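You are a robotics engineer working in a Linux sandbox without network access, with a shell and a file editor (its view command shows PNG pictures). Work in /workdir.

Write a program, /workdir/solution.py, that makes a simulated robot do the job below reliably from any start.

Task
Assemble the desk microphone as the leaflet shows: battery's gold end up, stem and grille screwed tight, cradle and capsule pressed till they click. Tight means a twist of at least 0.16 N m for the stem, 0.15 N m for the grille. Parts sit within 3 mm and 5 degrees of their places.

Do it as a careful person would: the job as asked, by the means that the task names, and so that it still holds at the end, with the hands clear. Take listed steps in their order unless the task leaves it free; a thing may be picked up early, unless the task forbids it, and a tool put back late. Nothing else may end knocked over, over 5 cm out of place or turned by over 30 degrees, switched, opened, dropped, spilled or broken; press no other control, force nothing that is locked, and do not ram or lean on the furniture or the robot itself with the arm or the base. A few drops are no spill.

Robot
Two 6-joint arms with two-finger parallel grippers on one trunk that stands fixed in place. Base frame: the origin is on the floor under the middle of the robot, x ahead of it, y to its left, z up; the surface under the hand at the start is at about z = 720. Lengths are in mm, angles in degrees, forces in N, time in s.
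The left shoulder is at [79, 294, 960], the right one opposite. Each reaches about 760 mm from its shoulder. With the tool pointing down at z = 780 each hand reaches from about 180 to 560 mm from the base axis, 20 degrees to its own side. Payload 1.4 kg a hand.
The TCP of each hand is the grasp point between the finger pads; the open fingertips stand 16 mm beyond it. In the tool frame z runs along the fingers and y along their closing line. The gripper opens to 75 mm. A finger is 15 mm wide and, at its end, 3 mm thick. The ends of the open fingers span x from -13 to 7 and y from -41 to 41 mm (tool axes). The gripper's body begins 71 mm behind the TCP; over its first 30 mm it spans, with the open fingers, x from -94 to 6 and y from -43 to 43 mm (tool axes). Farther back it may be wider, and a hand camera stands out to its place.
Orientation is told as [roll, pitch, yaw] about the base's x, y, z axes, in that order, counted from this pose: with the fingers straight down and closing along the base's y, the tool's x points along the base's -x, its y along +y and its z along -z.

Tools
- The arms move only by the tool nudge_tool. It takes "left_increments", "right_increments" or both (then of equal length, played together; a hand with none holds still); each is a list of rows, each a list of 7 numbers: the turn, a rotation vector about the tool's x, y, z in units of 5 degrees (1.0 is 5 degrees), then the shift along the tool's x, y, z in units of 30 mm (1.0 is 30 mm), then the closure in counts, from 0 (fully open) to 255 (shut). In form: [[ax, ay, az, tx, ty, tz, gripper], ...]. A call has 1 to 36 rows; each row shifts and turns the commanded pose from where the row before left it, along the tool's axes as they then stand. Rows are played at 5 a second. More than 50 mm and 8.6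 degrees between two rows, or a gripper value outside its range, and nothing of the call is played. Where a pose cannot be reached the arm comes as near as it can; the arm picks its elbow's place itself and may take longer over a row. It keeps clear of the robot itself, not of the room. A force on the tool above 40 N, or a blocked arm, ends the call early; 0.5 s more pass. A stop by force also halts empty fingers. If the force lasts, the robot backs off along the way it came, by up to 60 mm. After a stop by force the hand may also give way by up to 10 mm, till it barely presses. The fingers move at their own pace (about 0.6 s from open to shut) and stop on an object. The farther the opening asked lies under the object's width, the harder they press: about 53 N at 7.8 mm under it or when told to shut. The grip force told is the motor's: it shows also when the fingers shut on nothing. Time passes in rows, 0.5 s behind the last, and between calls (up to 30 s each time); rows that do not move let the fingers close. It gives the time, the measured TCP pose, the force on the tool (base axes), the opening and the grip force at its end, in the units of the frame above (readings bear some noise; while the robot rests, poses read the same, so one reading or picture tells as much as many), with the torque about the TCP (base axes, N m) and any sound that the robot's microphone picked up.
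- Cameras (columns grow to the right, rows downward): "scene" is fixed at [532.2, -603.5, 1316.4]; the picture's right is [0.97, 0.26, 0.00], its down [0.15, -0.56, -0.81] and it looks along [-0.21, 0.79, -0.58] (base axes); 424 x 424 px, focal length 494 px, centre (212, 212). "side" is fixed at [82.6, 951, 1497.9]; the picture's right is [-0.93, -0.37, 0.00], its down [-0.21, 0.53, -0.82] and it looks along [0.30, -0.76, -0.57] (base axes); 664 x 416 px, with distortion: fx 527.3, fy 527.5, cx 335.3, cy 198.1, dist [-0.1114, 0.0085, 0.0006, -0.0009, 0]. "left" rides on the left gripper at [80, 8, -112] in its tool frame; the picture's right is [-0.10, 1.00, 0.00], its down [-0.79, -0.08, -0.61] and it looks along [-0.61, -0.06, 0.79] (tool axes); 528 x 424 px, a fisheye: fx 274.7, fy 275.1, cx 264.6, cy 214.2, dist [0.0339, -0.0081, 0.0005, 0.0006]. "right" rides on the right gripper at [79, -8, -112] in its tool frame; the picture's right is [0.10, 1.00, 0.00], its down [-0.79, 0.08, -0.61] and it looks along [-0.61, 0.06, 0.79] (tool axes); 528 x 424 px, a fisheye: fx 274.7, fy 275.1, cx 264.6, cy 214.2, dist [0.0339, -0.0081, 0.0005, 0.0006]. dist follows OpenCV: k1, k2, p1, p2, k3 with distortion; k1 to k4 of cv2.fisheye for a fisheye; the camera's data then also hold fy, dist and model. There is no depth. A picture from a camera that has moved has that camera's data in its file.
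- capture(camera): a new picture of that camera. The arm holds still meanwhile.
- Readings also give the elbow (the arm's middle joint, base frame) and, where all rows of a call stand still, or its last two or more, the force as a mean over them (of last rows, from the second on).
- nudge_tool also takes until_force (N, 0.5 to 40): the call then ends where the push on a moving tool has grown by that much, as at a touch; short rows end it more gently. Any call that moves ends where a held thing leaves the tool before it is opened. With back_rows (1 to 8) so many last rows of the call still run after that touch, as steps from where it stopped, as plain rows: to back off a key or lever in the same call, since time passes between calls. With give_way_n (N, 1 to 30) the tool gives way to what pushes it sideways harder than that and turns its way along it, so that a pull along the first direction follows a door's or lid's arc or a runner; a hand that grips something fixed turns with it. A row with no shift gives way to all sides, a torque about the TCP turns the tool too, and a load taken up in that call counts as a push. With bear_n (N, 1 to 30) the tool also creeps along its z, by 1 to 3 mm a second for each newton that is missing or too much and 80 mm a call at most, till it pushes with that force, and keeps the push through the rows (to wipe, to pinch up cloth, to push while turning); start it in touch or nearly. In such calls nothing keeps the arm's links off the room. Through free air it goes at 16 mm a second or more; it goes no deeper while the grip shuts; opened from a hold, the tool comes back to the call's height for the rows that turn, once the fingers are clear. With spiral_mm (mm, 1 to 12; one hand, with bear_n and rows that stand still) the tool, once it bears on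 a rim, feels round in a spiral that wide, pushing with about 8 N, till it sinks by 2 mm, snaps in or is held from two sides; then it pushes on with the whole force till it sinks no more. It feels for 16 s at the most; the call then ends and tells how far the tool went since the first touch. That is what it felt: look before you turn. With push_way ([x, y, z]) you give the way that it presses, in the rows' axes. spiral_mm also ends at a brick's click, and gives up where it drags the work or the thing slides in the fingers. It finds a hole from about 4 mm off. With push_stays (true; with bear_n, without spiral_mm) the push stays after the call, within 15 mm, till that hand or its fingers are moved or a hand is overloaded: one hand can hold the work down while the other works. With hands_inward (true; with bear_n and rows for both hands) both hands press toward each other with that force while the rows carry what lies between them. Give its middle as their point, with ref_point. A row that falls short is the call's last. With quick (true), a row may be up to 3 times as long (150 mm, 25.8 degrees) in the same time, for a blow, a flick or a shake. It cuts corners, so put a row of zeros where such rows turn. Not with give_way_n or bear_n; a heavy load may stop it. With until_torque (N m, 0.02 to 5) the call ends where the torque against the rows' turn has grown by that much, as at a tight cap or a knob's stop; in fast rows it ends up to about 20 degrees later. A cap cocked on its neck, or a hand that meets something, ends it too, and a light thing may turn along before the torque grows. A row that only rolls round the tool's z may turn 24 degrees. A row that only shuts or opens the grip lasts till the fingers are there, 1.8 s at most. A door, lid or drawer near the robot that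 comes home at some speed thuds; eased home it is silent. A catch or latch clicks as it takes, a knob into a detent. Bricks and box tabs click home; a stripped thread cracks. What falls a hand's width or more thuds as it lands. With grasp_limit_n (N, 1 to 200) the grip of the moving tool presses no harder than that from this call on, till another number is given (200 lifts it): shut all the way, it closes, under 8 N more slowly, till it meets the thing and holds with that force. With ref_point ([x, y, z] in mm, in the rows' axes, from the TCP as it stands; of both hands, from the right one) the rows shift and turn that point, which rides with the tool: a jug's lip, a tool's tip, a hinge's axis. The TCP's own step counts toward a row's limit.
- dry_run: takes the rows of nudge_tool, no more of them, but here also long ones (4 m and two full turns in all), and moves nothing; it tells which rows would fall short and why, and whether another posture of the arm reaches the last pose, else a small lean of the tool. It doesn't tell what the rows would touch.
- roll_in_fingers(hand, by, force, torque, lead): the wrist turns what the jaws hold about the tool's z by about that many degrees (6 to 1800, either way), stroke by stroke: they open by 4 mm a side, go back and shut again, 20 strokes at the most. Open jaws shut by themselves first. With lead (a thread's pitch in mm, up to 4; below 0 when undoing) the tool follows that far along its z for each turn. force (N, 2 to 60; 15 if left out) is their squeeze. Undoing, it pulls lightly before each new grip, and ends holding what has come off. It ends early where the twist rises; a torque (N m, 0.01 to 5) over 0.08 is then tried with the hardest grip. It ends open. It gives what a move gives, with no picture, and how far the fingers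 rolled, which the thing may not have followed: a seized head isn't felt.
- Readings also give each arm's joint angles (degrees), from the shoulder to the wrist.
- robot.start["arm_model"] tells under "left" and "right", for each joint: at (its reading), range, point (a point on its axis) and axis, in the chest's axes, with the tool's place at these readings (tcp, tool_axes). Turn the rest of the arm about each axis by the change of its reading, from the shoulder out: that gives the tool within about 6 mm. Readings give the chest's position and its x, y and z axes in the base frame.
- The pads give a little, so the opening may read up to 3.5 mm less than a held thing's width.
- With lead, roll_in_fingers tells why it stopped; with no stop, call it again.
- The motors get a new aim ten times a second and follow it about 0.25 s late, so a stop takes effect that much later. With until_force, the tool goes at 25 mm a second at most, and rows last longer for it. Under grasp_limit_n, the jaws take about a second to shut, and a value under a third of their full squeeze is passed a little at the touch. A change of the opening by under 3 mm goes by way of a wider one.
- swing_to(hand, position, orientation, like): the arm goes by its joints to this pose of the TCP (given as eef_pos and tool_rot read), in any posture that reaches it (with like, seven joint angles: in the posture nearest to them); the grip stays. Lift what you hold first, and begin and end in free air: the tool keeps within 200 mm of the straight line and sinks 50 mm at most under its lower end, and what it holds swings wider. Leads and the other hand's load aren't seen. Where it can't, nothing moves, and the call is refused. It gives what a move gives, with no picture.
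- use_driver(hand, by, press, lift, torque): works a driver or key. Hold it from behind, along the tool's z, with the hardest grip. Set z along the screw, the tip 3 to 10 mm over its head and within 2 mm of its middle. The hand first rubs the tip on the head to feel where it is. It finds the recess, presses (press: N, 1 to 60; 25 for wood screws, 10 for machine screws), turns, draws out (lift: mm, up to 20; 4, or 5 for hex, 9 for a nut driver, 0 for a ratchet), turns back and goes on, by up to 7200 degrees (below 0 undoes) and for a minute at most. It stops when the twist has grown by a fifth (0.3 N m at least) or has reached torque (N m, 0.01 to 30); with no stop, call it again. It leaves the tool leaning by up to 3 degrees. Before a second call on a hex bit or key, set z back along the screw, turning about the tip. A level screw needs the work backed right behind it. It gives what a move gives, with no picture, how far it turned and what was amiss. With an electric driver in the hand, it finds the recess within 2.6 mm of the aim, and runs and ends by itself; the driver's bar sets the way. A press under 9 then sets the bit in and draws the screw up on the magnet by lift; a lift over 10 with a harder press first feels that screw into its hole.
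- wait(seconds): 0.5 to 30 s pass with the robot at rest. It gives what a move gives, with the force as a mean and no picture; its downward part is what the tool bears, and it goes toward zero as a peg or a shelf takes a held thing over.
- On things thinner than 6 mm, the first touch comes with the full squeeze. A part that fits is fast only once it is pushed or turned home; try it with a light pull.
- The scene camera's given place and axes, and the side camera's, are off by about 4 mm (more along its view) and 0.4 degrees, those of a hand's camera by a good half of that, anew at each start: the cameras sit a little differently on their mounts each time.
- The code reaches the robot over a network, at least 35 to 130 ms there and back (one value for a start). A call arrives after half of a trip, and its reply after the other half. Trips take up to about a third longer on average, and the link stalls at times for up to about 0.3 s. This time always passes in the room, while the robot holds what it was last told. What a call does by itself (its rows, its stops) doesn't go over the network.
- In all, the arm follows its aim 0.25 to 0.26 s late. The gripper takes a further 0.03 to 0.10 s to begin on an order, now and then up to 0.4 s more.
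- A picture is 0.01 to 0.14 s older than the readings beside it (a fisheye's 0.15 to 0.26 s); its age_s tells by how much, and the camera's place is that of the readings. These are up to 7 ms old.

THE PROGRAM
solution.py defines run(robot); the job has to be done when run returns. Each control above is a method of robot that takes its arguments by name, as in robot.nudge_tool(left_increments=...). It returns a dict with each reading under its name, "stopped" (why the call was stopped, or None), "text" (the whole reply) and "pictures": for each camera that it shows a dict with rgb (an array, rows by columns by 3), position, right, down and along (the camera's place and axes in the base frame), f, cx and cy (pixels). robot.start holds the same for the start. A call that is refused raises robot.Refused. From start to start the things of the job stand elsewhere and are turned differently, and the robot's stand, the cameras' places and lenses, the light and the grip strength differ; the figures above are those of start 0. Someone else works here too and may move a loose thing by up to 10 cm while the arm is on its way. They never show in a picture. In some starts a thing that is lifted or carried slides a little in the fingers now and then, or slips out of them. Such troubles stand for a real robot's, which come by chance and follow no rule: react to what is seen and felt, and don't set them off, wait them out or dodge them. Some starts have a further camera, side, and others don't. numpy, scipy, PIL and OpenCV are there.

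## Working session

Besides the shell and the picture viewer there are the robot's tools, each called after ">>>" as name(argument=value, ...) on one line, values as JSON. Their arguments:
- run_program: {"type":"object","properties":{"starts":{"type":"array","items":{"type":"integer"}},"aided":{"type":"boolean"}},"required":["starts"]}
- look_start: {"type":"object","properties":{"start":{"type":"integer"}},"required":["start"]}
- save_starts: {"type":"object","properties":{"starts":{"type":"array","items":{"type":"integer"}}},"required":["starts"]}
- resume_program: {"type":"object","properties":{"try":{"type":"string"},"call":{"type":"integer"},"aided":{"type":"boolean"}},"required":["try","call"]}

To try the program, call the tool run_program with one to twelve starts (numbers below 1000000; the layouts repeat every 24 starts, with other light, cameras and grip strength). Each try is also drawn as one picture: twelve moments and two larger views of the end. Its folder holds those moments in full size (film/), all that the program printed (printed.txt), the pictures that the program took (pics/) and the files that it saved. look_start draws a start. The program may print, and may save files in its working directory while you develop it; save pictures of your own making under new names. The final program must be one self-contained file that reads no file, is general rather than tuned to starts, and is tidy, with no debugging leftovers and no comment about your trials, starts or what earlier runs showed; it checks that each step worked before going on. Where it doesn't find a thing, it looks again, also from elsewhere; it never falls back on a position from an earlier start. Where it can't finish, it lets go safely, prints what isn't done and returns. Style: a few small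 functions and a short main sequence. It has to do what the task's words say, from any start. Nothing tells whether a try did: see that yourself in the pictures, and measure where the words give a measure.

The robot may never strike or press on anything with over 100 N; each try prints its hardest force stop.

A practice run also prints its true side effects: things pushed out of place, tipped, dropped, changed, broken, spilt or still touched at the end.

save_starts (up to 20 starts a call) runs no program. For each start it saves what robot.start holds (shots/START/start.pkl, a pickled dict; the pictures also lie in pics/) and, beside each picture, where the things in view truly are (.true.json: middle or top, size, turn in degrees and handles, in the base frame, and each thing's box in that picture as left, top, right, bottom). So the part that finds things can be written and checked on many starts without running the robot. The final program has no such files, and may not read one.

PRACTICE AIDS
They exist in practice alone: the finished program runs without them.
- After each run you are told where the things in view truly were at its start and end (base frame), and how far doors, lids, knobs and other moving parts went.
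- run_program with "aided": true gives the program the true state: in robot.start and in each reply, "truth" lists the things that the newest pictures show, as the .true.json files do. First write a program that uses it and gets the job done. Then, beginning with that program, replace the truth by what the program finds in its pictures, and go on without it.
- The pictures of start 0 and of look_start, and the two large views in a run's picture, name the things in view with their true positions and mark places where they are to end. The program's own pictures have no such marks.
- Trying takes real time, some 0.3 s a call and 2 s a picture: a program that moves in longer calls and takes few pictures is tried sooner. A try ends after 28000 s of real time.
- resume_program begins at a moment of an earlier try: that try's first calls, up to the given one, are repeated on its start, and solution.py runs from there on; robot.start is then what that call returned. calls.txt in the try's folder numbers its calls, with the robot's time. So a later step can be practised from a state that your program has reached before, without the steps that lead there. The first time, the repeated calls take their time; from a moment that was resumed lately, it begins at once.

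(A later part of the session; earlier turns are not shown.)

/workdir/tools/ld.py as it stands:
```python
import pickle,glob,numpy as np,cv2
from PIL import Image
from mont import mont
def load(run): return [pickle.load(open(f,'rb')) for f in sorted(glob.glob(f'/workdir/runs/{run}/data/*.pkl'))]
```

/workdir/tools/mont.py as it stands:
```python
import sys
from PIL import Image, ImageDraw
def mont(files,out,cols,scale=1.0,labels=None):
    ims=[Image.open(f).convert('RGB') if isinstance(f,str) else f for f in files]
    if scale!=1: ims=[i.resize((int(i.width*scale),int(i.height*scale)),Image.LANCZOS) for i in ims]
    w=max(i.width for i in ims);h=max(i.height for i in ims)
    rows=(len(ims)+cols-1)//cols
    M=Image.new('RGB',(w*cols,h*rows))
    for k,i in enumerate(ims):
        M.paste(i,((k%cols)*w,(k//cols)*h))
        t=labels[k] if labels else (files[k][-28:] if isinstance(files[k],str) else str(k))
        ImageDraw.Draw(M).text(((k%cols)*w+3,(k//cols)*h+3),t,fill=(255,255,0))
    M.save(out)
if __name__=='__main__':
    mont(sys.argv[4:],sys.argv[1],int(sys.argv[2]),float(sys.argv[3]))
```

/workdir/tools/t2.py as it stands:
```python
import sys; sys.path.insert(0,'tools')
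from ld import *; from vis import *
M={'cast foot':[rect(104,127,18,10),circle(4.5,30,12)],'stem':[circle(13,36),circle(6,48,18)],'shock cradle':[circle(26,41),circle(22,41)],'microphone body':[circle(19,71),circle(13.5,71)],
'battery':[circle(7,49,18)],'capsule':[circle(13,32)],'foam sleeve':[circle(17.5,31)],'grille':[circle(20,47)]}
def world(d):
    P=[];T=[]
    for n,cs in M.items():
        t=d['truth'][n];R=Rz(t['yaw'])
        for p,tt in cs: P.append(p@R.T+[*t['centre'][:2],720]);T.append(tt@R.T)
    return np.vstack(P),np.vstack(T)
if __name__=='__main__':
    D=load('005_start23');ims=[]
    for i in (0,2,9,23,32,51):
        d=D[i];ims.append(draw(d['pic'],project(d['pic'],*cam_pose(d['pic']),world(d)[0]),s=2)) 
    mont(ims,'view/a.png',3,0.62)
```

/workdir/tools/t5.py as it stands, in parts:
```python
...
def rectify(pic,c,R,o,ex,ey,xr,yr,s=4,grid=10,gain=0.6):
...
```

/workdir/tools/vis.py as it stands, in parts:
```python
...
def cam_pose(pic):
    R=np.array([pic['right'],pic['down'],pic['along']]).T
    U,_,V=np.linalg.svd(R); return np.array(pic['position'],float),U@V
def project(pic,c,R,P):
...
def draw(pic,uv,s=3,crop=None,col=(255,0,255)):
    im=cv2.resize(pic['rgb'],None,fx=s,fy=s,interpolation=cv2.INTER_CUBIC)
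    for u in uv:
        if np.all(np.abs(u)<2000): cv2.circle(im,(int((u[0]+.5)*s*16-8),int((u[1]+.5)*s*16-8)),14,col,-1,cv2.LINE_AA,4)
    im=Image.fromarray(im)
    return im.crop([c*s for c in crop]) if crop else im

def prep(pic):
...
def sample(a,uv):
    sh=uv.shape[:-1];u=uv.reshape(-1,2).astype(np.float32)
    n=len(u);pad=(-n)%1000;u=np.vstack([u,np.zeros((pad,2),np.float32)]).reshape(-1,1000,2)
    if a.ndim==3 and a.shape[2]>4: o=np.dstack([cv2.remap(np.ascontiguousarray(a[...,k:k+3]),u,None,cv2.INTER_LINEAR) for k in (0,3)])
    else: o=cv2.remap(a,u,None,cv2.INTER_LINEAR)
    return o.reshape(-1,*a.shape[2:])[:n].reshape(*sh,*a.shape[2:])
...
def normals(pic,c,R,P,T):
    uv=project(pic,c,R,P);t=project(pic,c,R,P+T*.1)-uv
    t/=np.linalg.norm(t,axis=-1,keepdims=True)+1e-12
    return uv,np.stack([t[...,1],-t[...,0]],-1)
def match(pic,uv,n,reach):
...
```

View /workdir/view/a.png

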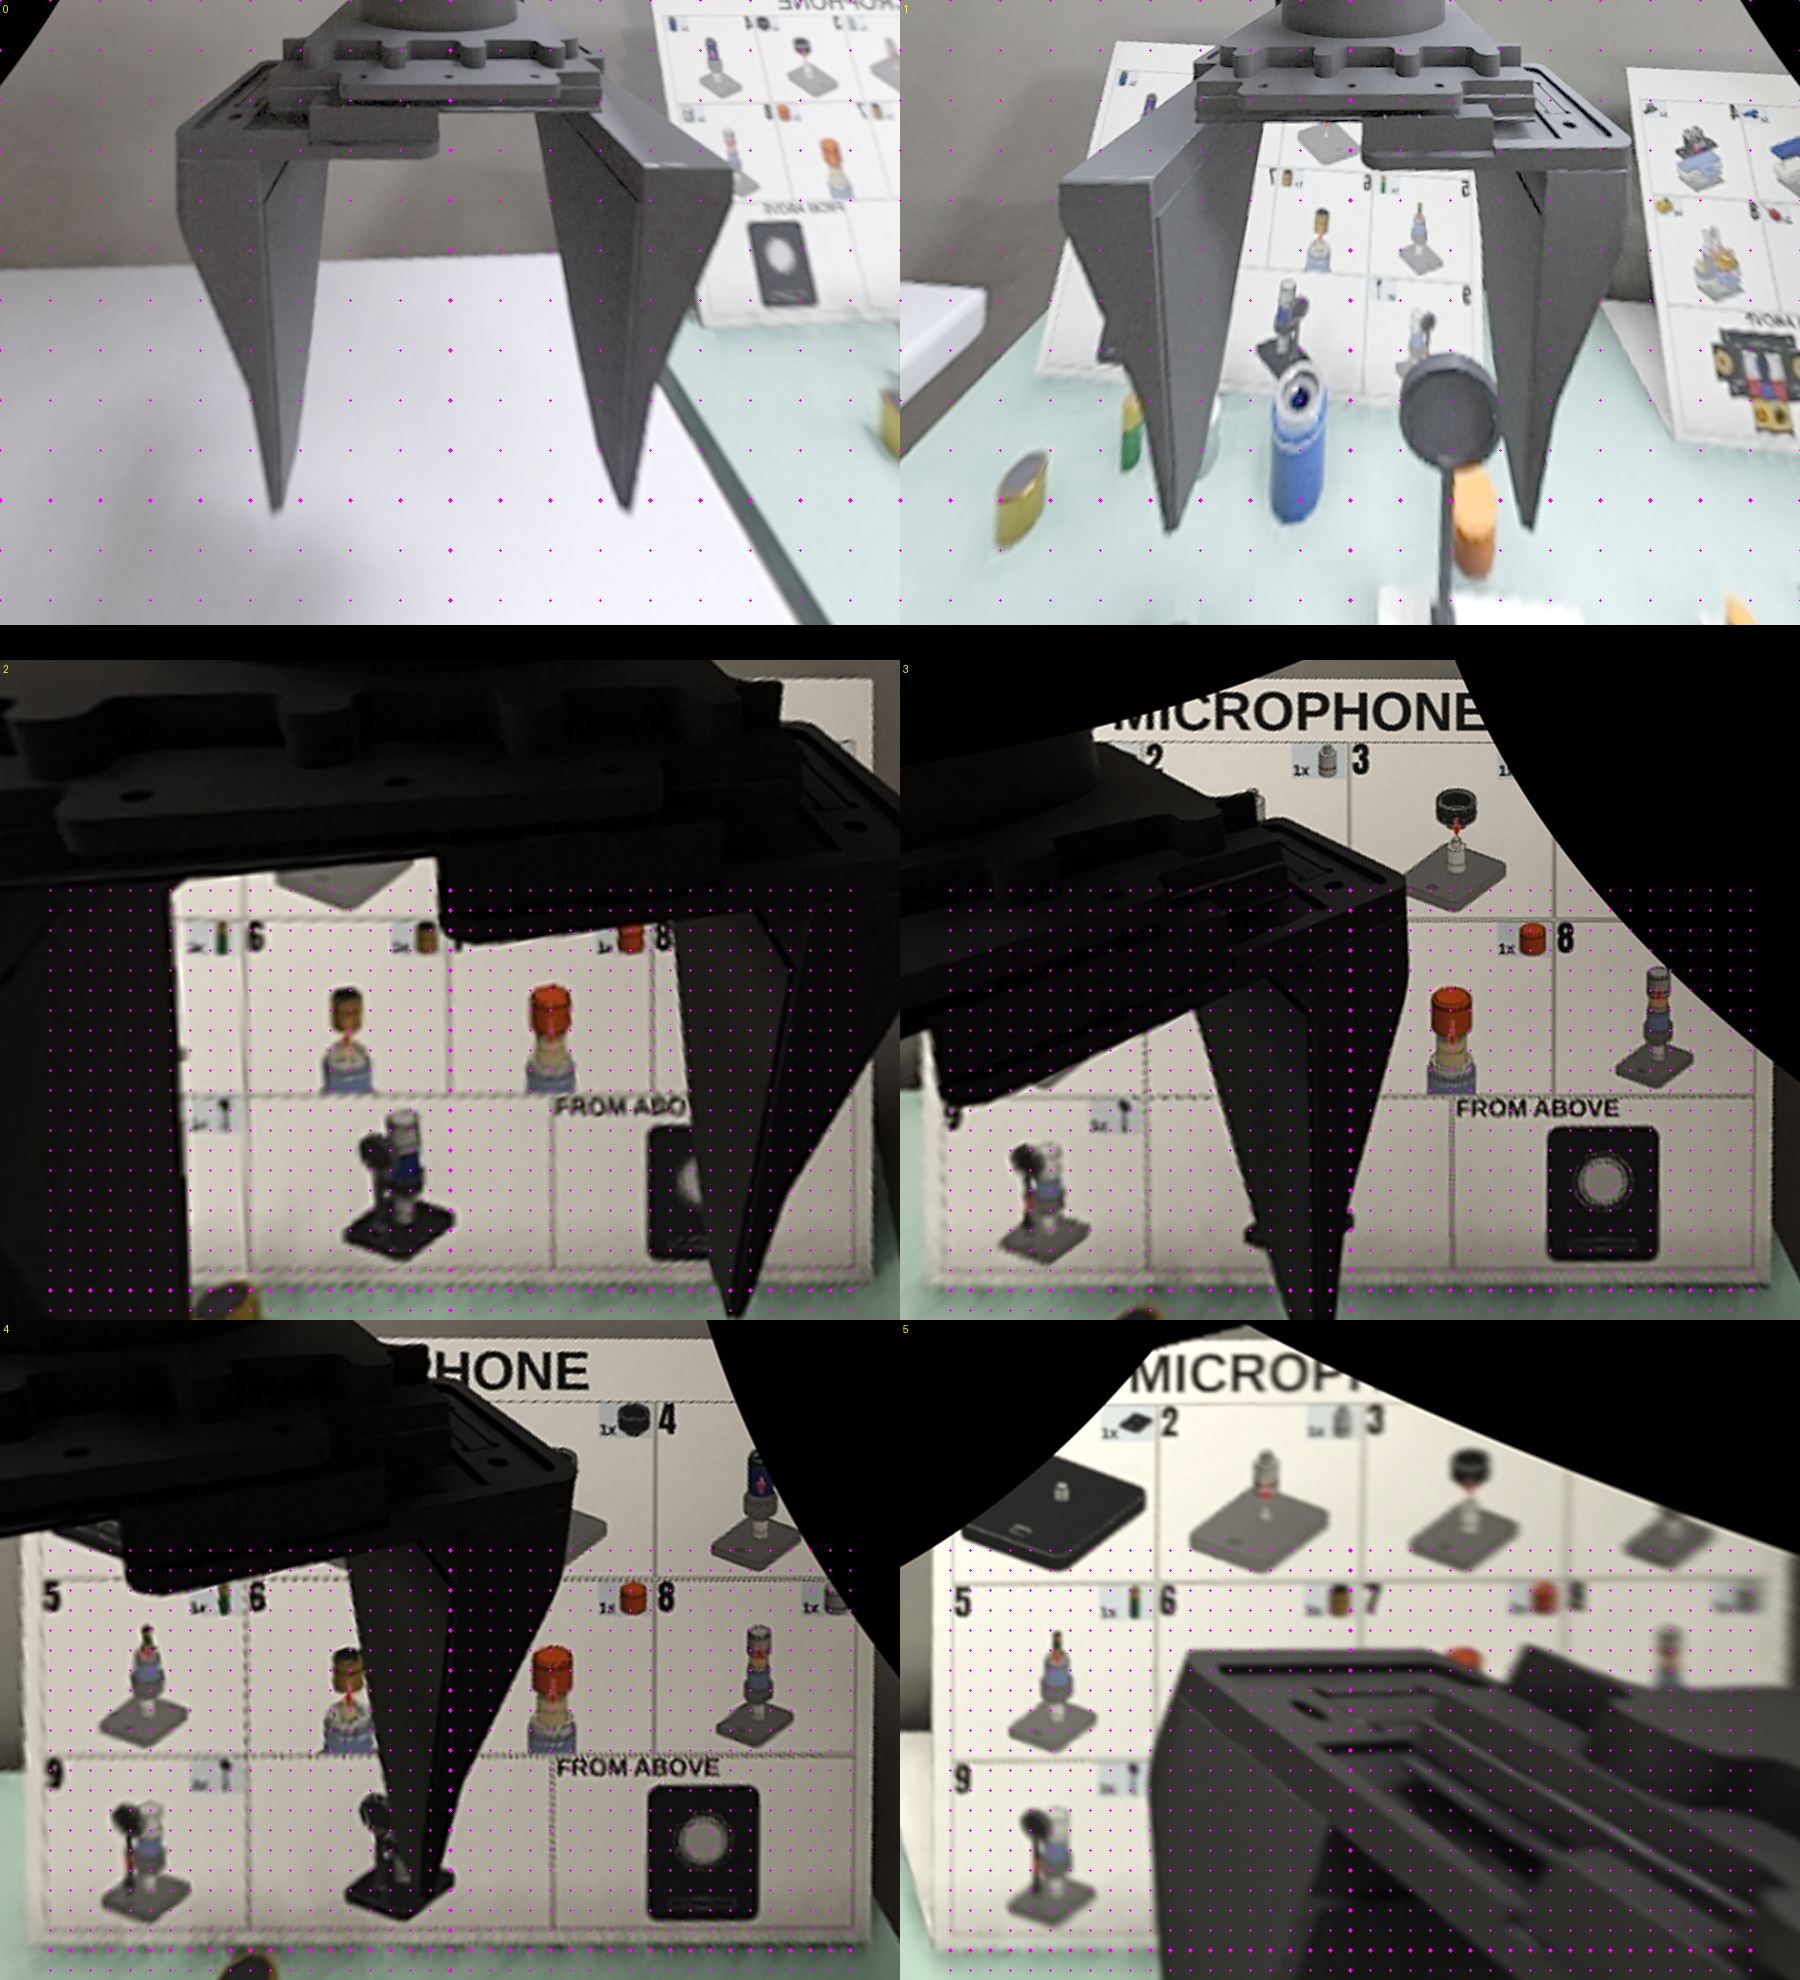

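```bash
cd /workdir; cat > tools/t9.py <<'E'
# finger outline fit over all start pictures + leaflet sheet fit
import sys; sys.path.insert(0,'tools')
from ld import *; from vis import *; from kin import *
np.set_printoptions(precision=2,suppress=True,linewidth=200)
pics=[]
for s in range(24):
    st=pickle.load(open(f'shots/{s}/start.pkl','rb'))
    for h in('left','right'):
        pic=st['pictures'][h];prep(pic);pic['m'][:]=1;c,R=cam_pose(pic)
        p,Rt=np.array(st[h+'_eef_pos']),rot(st[h+'_tool_rot'])
        pics.append([pic,(c-p)@Rt,Rt.T@R,np.zeros(6),h])
for h in('left','right'): print(h,np.mean([p[1] for p in pics if p[4]==h],0),np.std([p[1] for p in pics if p[4]==h],0))
V0=np.array([[-10,0,14],[-40,0,-32],[2,2.5,14],[7,6.5,-20],[9,15,-50],[-6,.5,16],[-1,2,16]],float);V=V0.copy()
segs=[(0,1,16),(2,3,12),(3,4,10),(5,6,2)]
def pts():
    B=[];T=[];S=[]
    for sg in(-1,1):
        for a,b,n in segs:
            for t in (np.arange(n)+.5)/n:
                w=np.zeros(len(V));w[a]=1-t;w[b]=t;B.append(w);S.append([1,sg,1]);T.append((V[b]-V[a])*[1,sg,1])
    B=np.array(B);S=np.array(S);T=np.array(T)
    return (B@V+[0,37.5,0])*S,T/np.linalg.norm(T,axis=1)[:,None],B,S
pw=np.array([.3]*3+[3.]*3)**2*2
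for reach in (8,8,6,5,4,3,2,2,2,1.5,1.5,1.5):
    N=V.size+6*len(pics);H=np.zeros((N,N));b=np.zeros(N);res=[]
    P,T,B,S=pts()
    for j,(pic,c,R,x,h) in enumerate(pics):
        c=c+x[:3];R=Rot.from_rotvec(x[3:],degrees=True).as_matrix()@R
        uv,nn=normals(pic,c,R,P,T);e,w=match(pic,uv,nn,reach);r=((e-uv)*nn).sum(1)
        JP=np.stack([((project(pic,c,R,P+.01*v)-uv)*nn).sum(1)/.01 for v in np.eye(3)],1)
        J=np.c_[(B[:,:,None]*(JP*S)[:,None]).reshape(len(P),-1),-JP,-np.cross(P-c,JP)*np.pi/180]
        ix=np.r_[np.arange(V.size),V.size+6*j+np.arange(6)];W=w/(1+(r/(reach/3))**2)
        H[np.ix_(ix,ix)]+=J.T@(J*W[:,None]);b[ix]+=J.T@(W*r);res+=list(abs(r[w>.3]))
        k=V.size+6*j+np.arange(6);H[k,k]+=pw;b[k]-=pw*x
    vw=np.full(V.shape,.05);vw[:2,1]=100;vw[:,2]=1;vw[2:5,0]=1;vw[5:,:2]=1;vw=vw.ravel();k=np.arange(V.size);H[k,k]+=vw;b[k]-=vw*(V-V0).ravel()
    x=np.linalg.solve(H,b);V+=x[:V.size].reshape(V.shape)
    for j,p in enumerate(pics): p[3]+=x[V.size+6*j:][:6]
    print(reach,np.median(res))
print(V)
for h in('left','right'):
    X=np.array([p[3] for p in pics if p[4]==h]);print(h,X.mean(0),X.std(0),'abs',np.array([p[1]+p[3][:3] for p in pics if p[4]==h]).std(0))
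ims=[]
for pic,c,R,x,h in pics[:6]:
    ims.append(draw(pic,project(pic,c+x[:3],Rot.from_rotvec(x[3:],degrees=True).as_matrix()@R,pts()[0]),s=3,crop=(120,160,410,300)))
mont(ims,'view/a.png',2)
E
time python3 tools/t9.py
```

```text
left [  79.61    7.87 -113.15] [0.58 0.64 0.25]
right [  79.74   -7.54 -112.  ] [1.03 0.96 0.14]
8 2.8710750074478946
8 0.49367790577663273
6 0.18756936497991378
5 0.15671154573011478
4 0.14803321236554148
3 0.1435576657064456
2 0.13918712308170295
2 0.13783754001942822
2 0.13559793081576513
1.5 0.13598074390913623
1.5 0.13682625105582635
1.5 0.136036781717619
[[ -7.7   -0.05  13.91]
 [-39.38   0.07 -32.  ]
 [  5.44   2.2   14.24]
 [  7.61   6.12 -16.73]
 [  7.88  19.79 -49.91]
 [ -5.92   0.23  15.  ]
 [ -0.91   0.35  15.36]]
left [-0.44 -0.14  0.29 -0.08 -0.    0.05] [2.01 1.32 2.73 0.1  0.07 0.05] abs [1.72 1.17 2.68]
right [-0.32 -0.14 -0.72  0.1  -0.02 -0.05] [1.76 1.52 2.56 0.08 0.08 0.05] abs [1.54 1.15 2.5 ]
real	0m4.457s
user	0m4.022s
sys	0m0.509s
```

View /workdir/view/a.png

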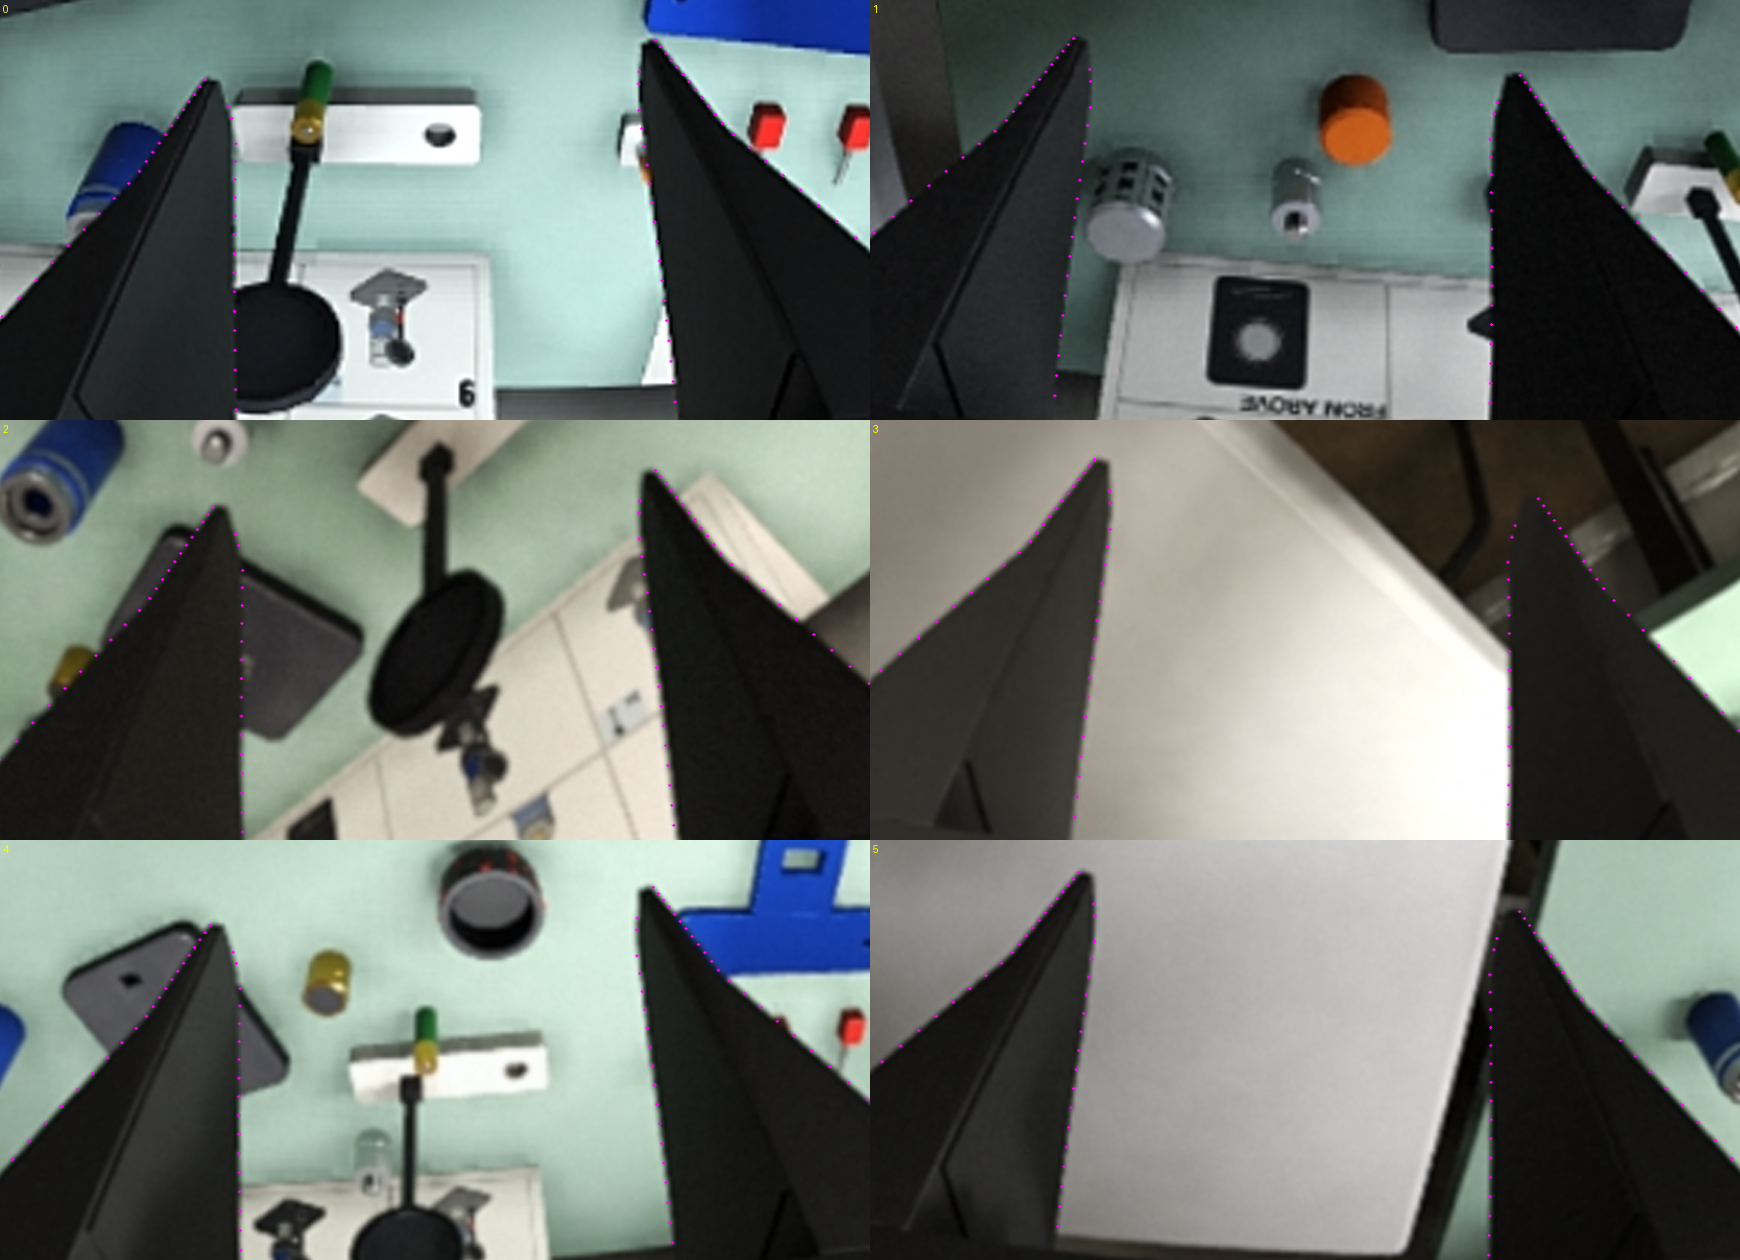

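```bash
cd /workdir; cat > tools/t10.py <<'E'
import sys; sys.path.insert(0,'tools')
from t5 import *; from kin import *
from scipy.optimize import minimize
np.set_printoptions(precision=2,suppress=True,linewidth=200)
data=[]
for run in ['005_start23','005_start18','005_start4']:
    D=load(run);po=pickle.load(open(f'runs/{run}/poses2.pkl','rb'))
    for i,(c,R,Q,sd) in po.items():
        if Q[0]<.3 and sd[3:].max()<.2: prep(D[i]['pic']);data.append((run,D[i],c,R))
def seg(a,b,n):
    a=np.array(a,float);b=np.array(b,float);t=(np.arange(n)+.5)[:,None]/n
    return a+(b-a)*t,np.tile((b-a)/np.linalg.norm(b-a),(n,1))
def fit(name,model,g,reaches=(5,3,2,2,1.5,1.5)):
    g=np.array(g,float)
    for reach in reaches:
        H=np.eye(len(g))*.1;b=np.zeros(len(g));res=[]
        for run,d,c,R in data:
            t=d['truth'][name];Rp=Rz(t['yaw']);o=np.array([*t['centre'][:2],720]);cl=(c-o)@Rp
            f=lambda g:[np.vstack(x) for x in zip(*model(g,cl))]
            P,T=f(g);uv,nn=normals(d['pic'],c,R,P@Rp.T+o,T@Rp.T);e,w=match(d['pic'],uv,nn,reach);r=((e-uv)*nn).sum(1)
            J=np.stack([((project(d['pic'],c,R,f(g+.01*v)[0]@Rp.T+o)-uv)*nn).sum(1)/.01 for v in np.eye(len(g))],1)
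            W=w/(1+(r/(reach/3))**2);H+=J.T@(J*W[:,None]);b+=J.T@(W*r);res+=list(abs(r[w>.3]))
        g+=np.linalg.solve(H,b)
    print(name,g,np.median(res),len(res))
def holder(g,c):
    x0,x1,y0,y1,z=g
    return [seg([x0+3,y0,z],[x1-3,y0,z],20),seg([x0+3,y1,z],[x1-3,y1,z],20),seg([x0,y0+3,z],[x0,y1-3,z],6),seg([x1,y0+3,z],[x1,y1-3,z],6)]
def shield(g,c):
    x,y,r,zc,t,pw,pd=g;out=[]
    a=np.linspace(-1,4.1,30);u=np.c_[np.cos(a),0*a,np.sin(a)];far=np.where(u@(c-[0,0,zc])>r,1,-1)*-np.sign(c[1])
    out.append((u*r+[x,y,zc]+np.outer(far,[0,t,0]),np.c_[-np.sin(a),0*a,np.cos(a)]))
    for s in(-1,1):
        sx,sy=(s*np.sign(c[1]),-s*np.sign(c[0]))
        out.append(seg([x+sx*pw,y+sy*pd,40],[x+sx*pw,y+sy*pd,100],12))
    return out
def leaf(g,c):
    x,y0,z0,y1,z1,w=g
    return [seg([x-w,y0,z0],[x+w,y0,z0],30),seg([x-w,y1,z1],[x+w,y1,z1],30),seg([x-w,y0,z0],[x-w,y1,z1],20),seg([x+w,y0,z0],[x+w,y1,z1],20)]
fit('pop shield',holder,[-75,25,-16,16,16],(8,6,5,3,2,2,1.5))
fit('pop shield',shield,[0,0,30,150,5,4,4])
fit('leaflet',leaf,[0,-59,3,24,294,210],(8,6,5,3,2,2,1.5))
ims=[]
for run,d,c,R in data:
    t=d['truth']['pop shield'];Rp=Rz(t['yaw']);o=np.array([*t['centre'][:2],736])
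    if np.linalg.norm(c-o)<270 and sample(d['pic']['m'],project(d['pic'],c,R,o[None]))[0]:
        ims.append(rectify(d['pic'],c,R,o,Rp[:,0],Rp[:,1],(-85,40),(-40,40),s=5,gain=1))
mont(ims[:6],'view/a.png',3)
E
time python3 tools/t10.py
```

```text
pop shield [-73.34  37.9  -17.89  18.07  16.3 ] 0.12220565115528013 2435
pop shield [  0.25   0.04  29.67 150.38   3.74   3.23   3.26] 0.19706266040613485 2252
leaflet [  0.16 -60.28   4.75  17.22 295.12 210.41] 0.24707632288176523 2548
real	0m10.474s
user	0m9.789s
sys	0m0.811s
```

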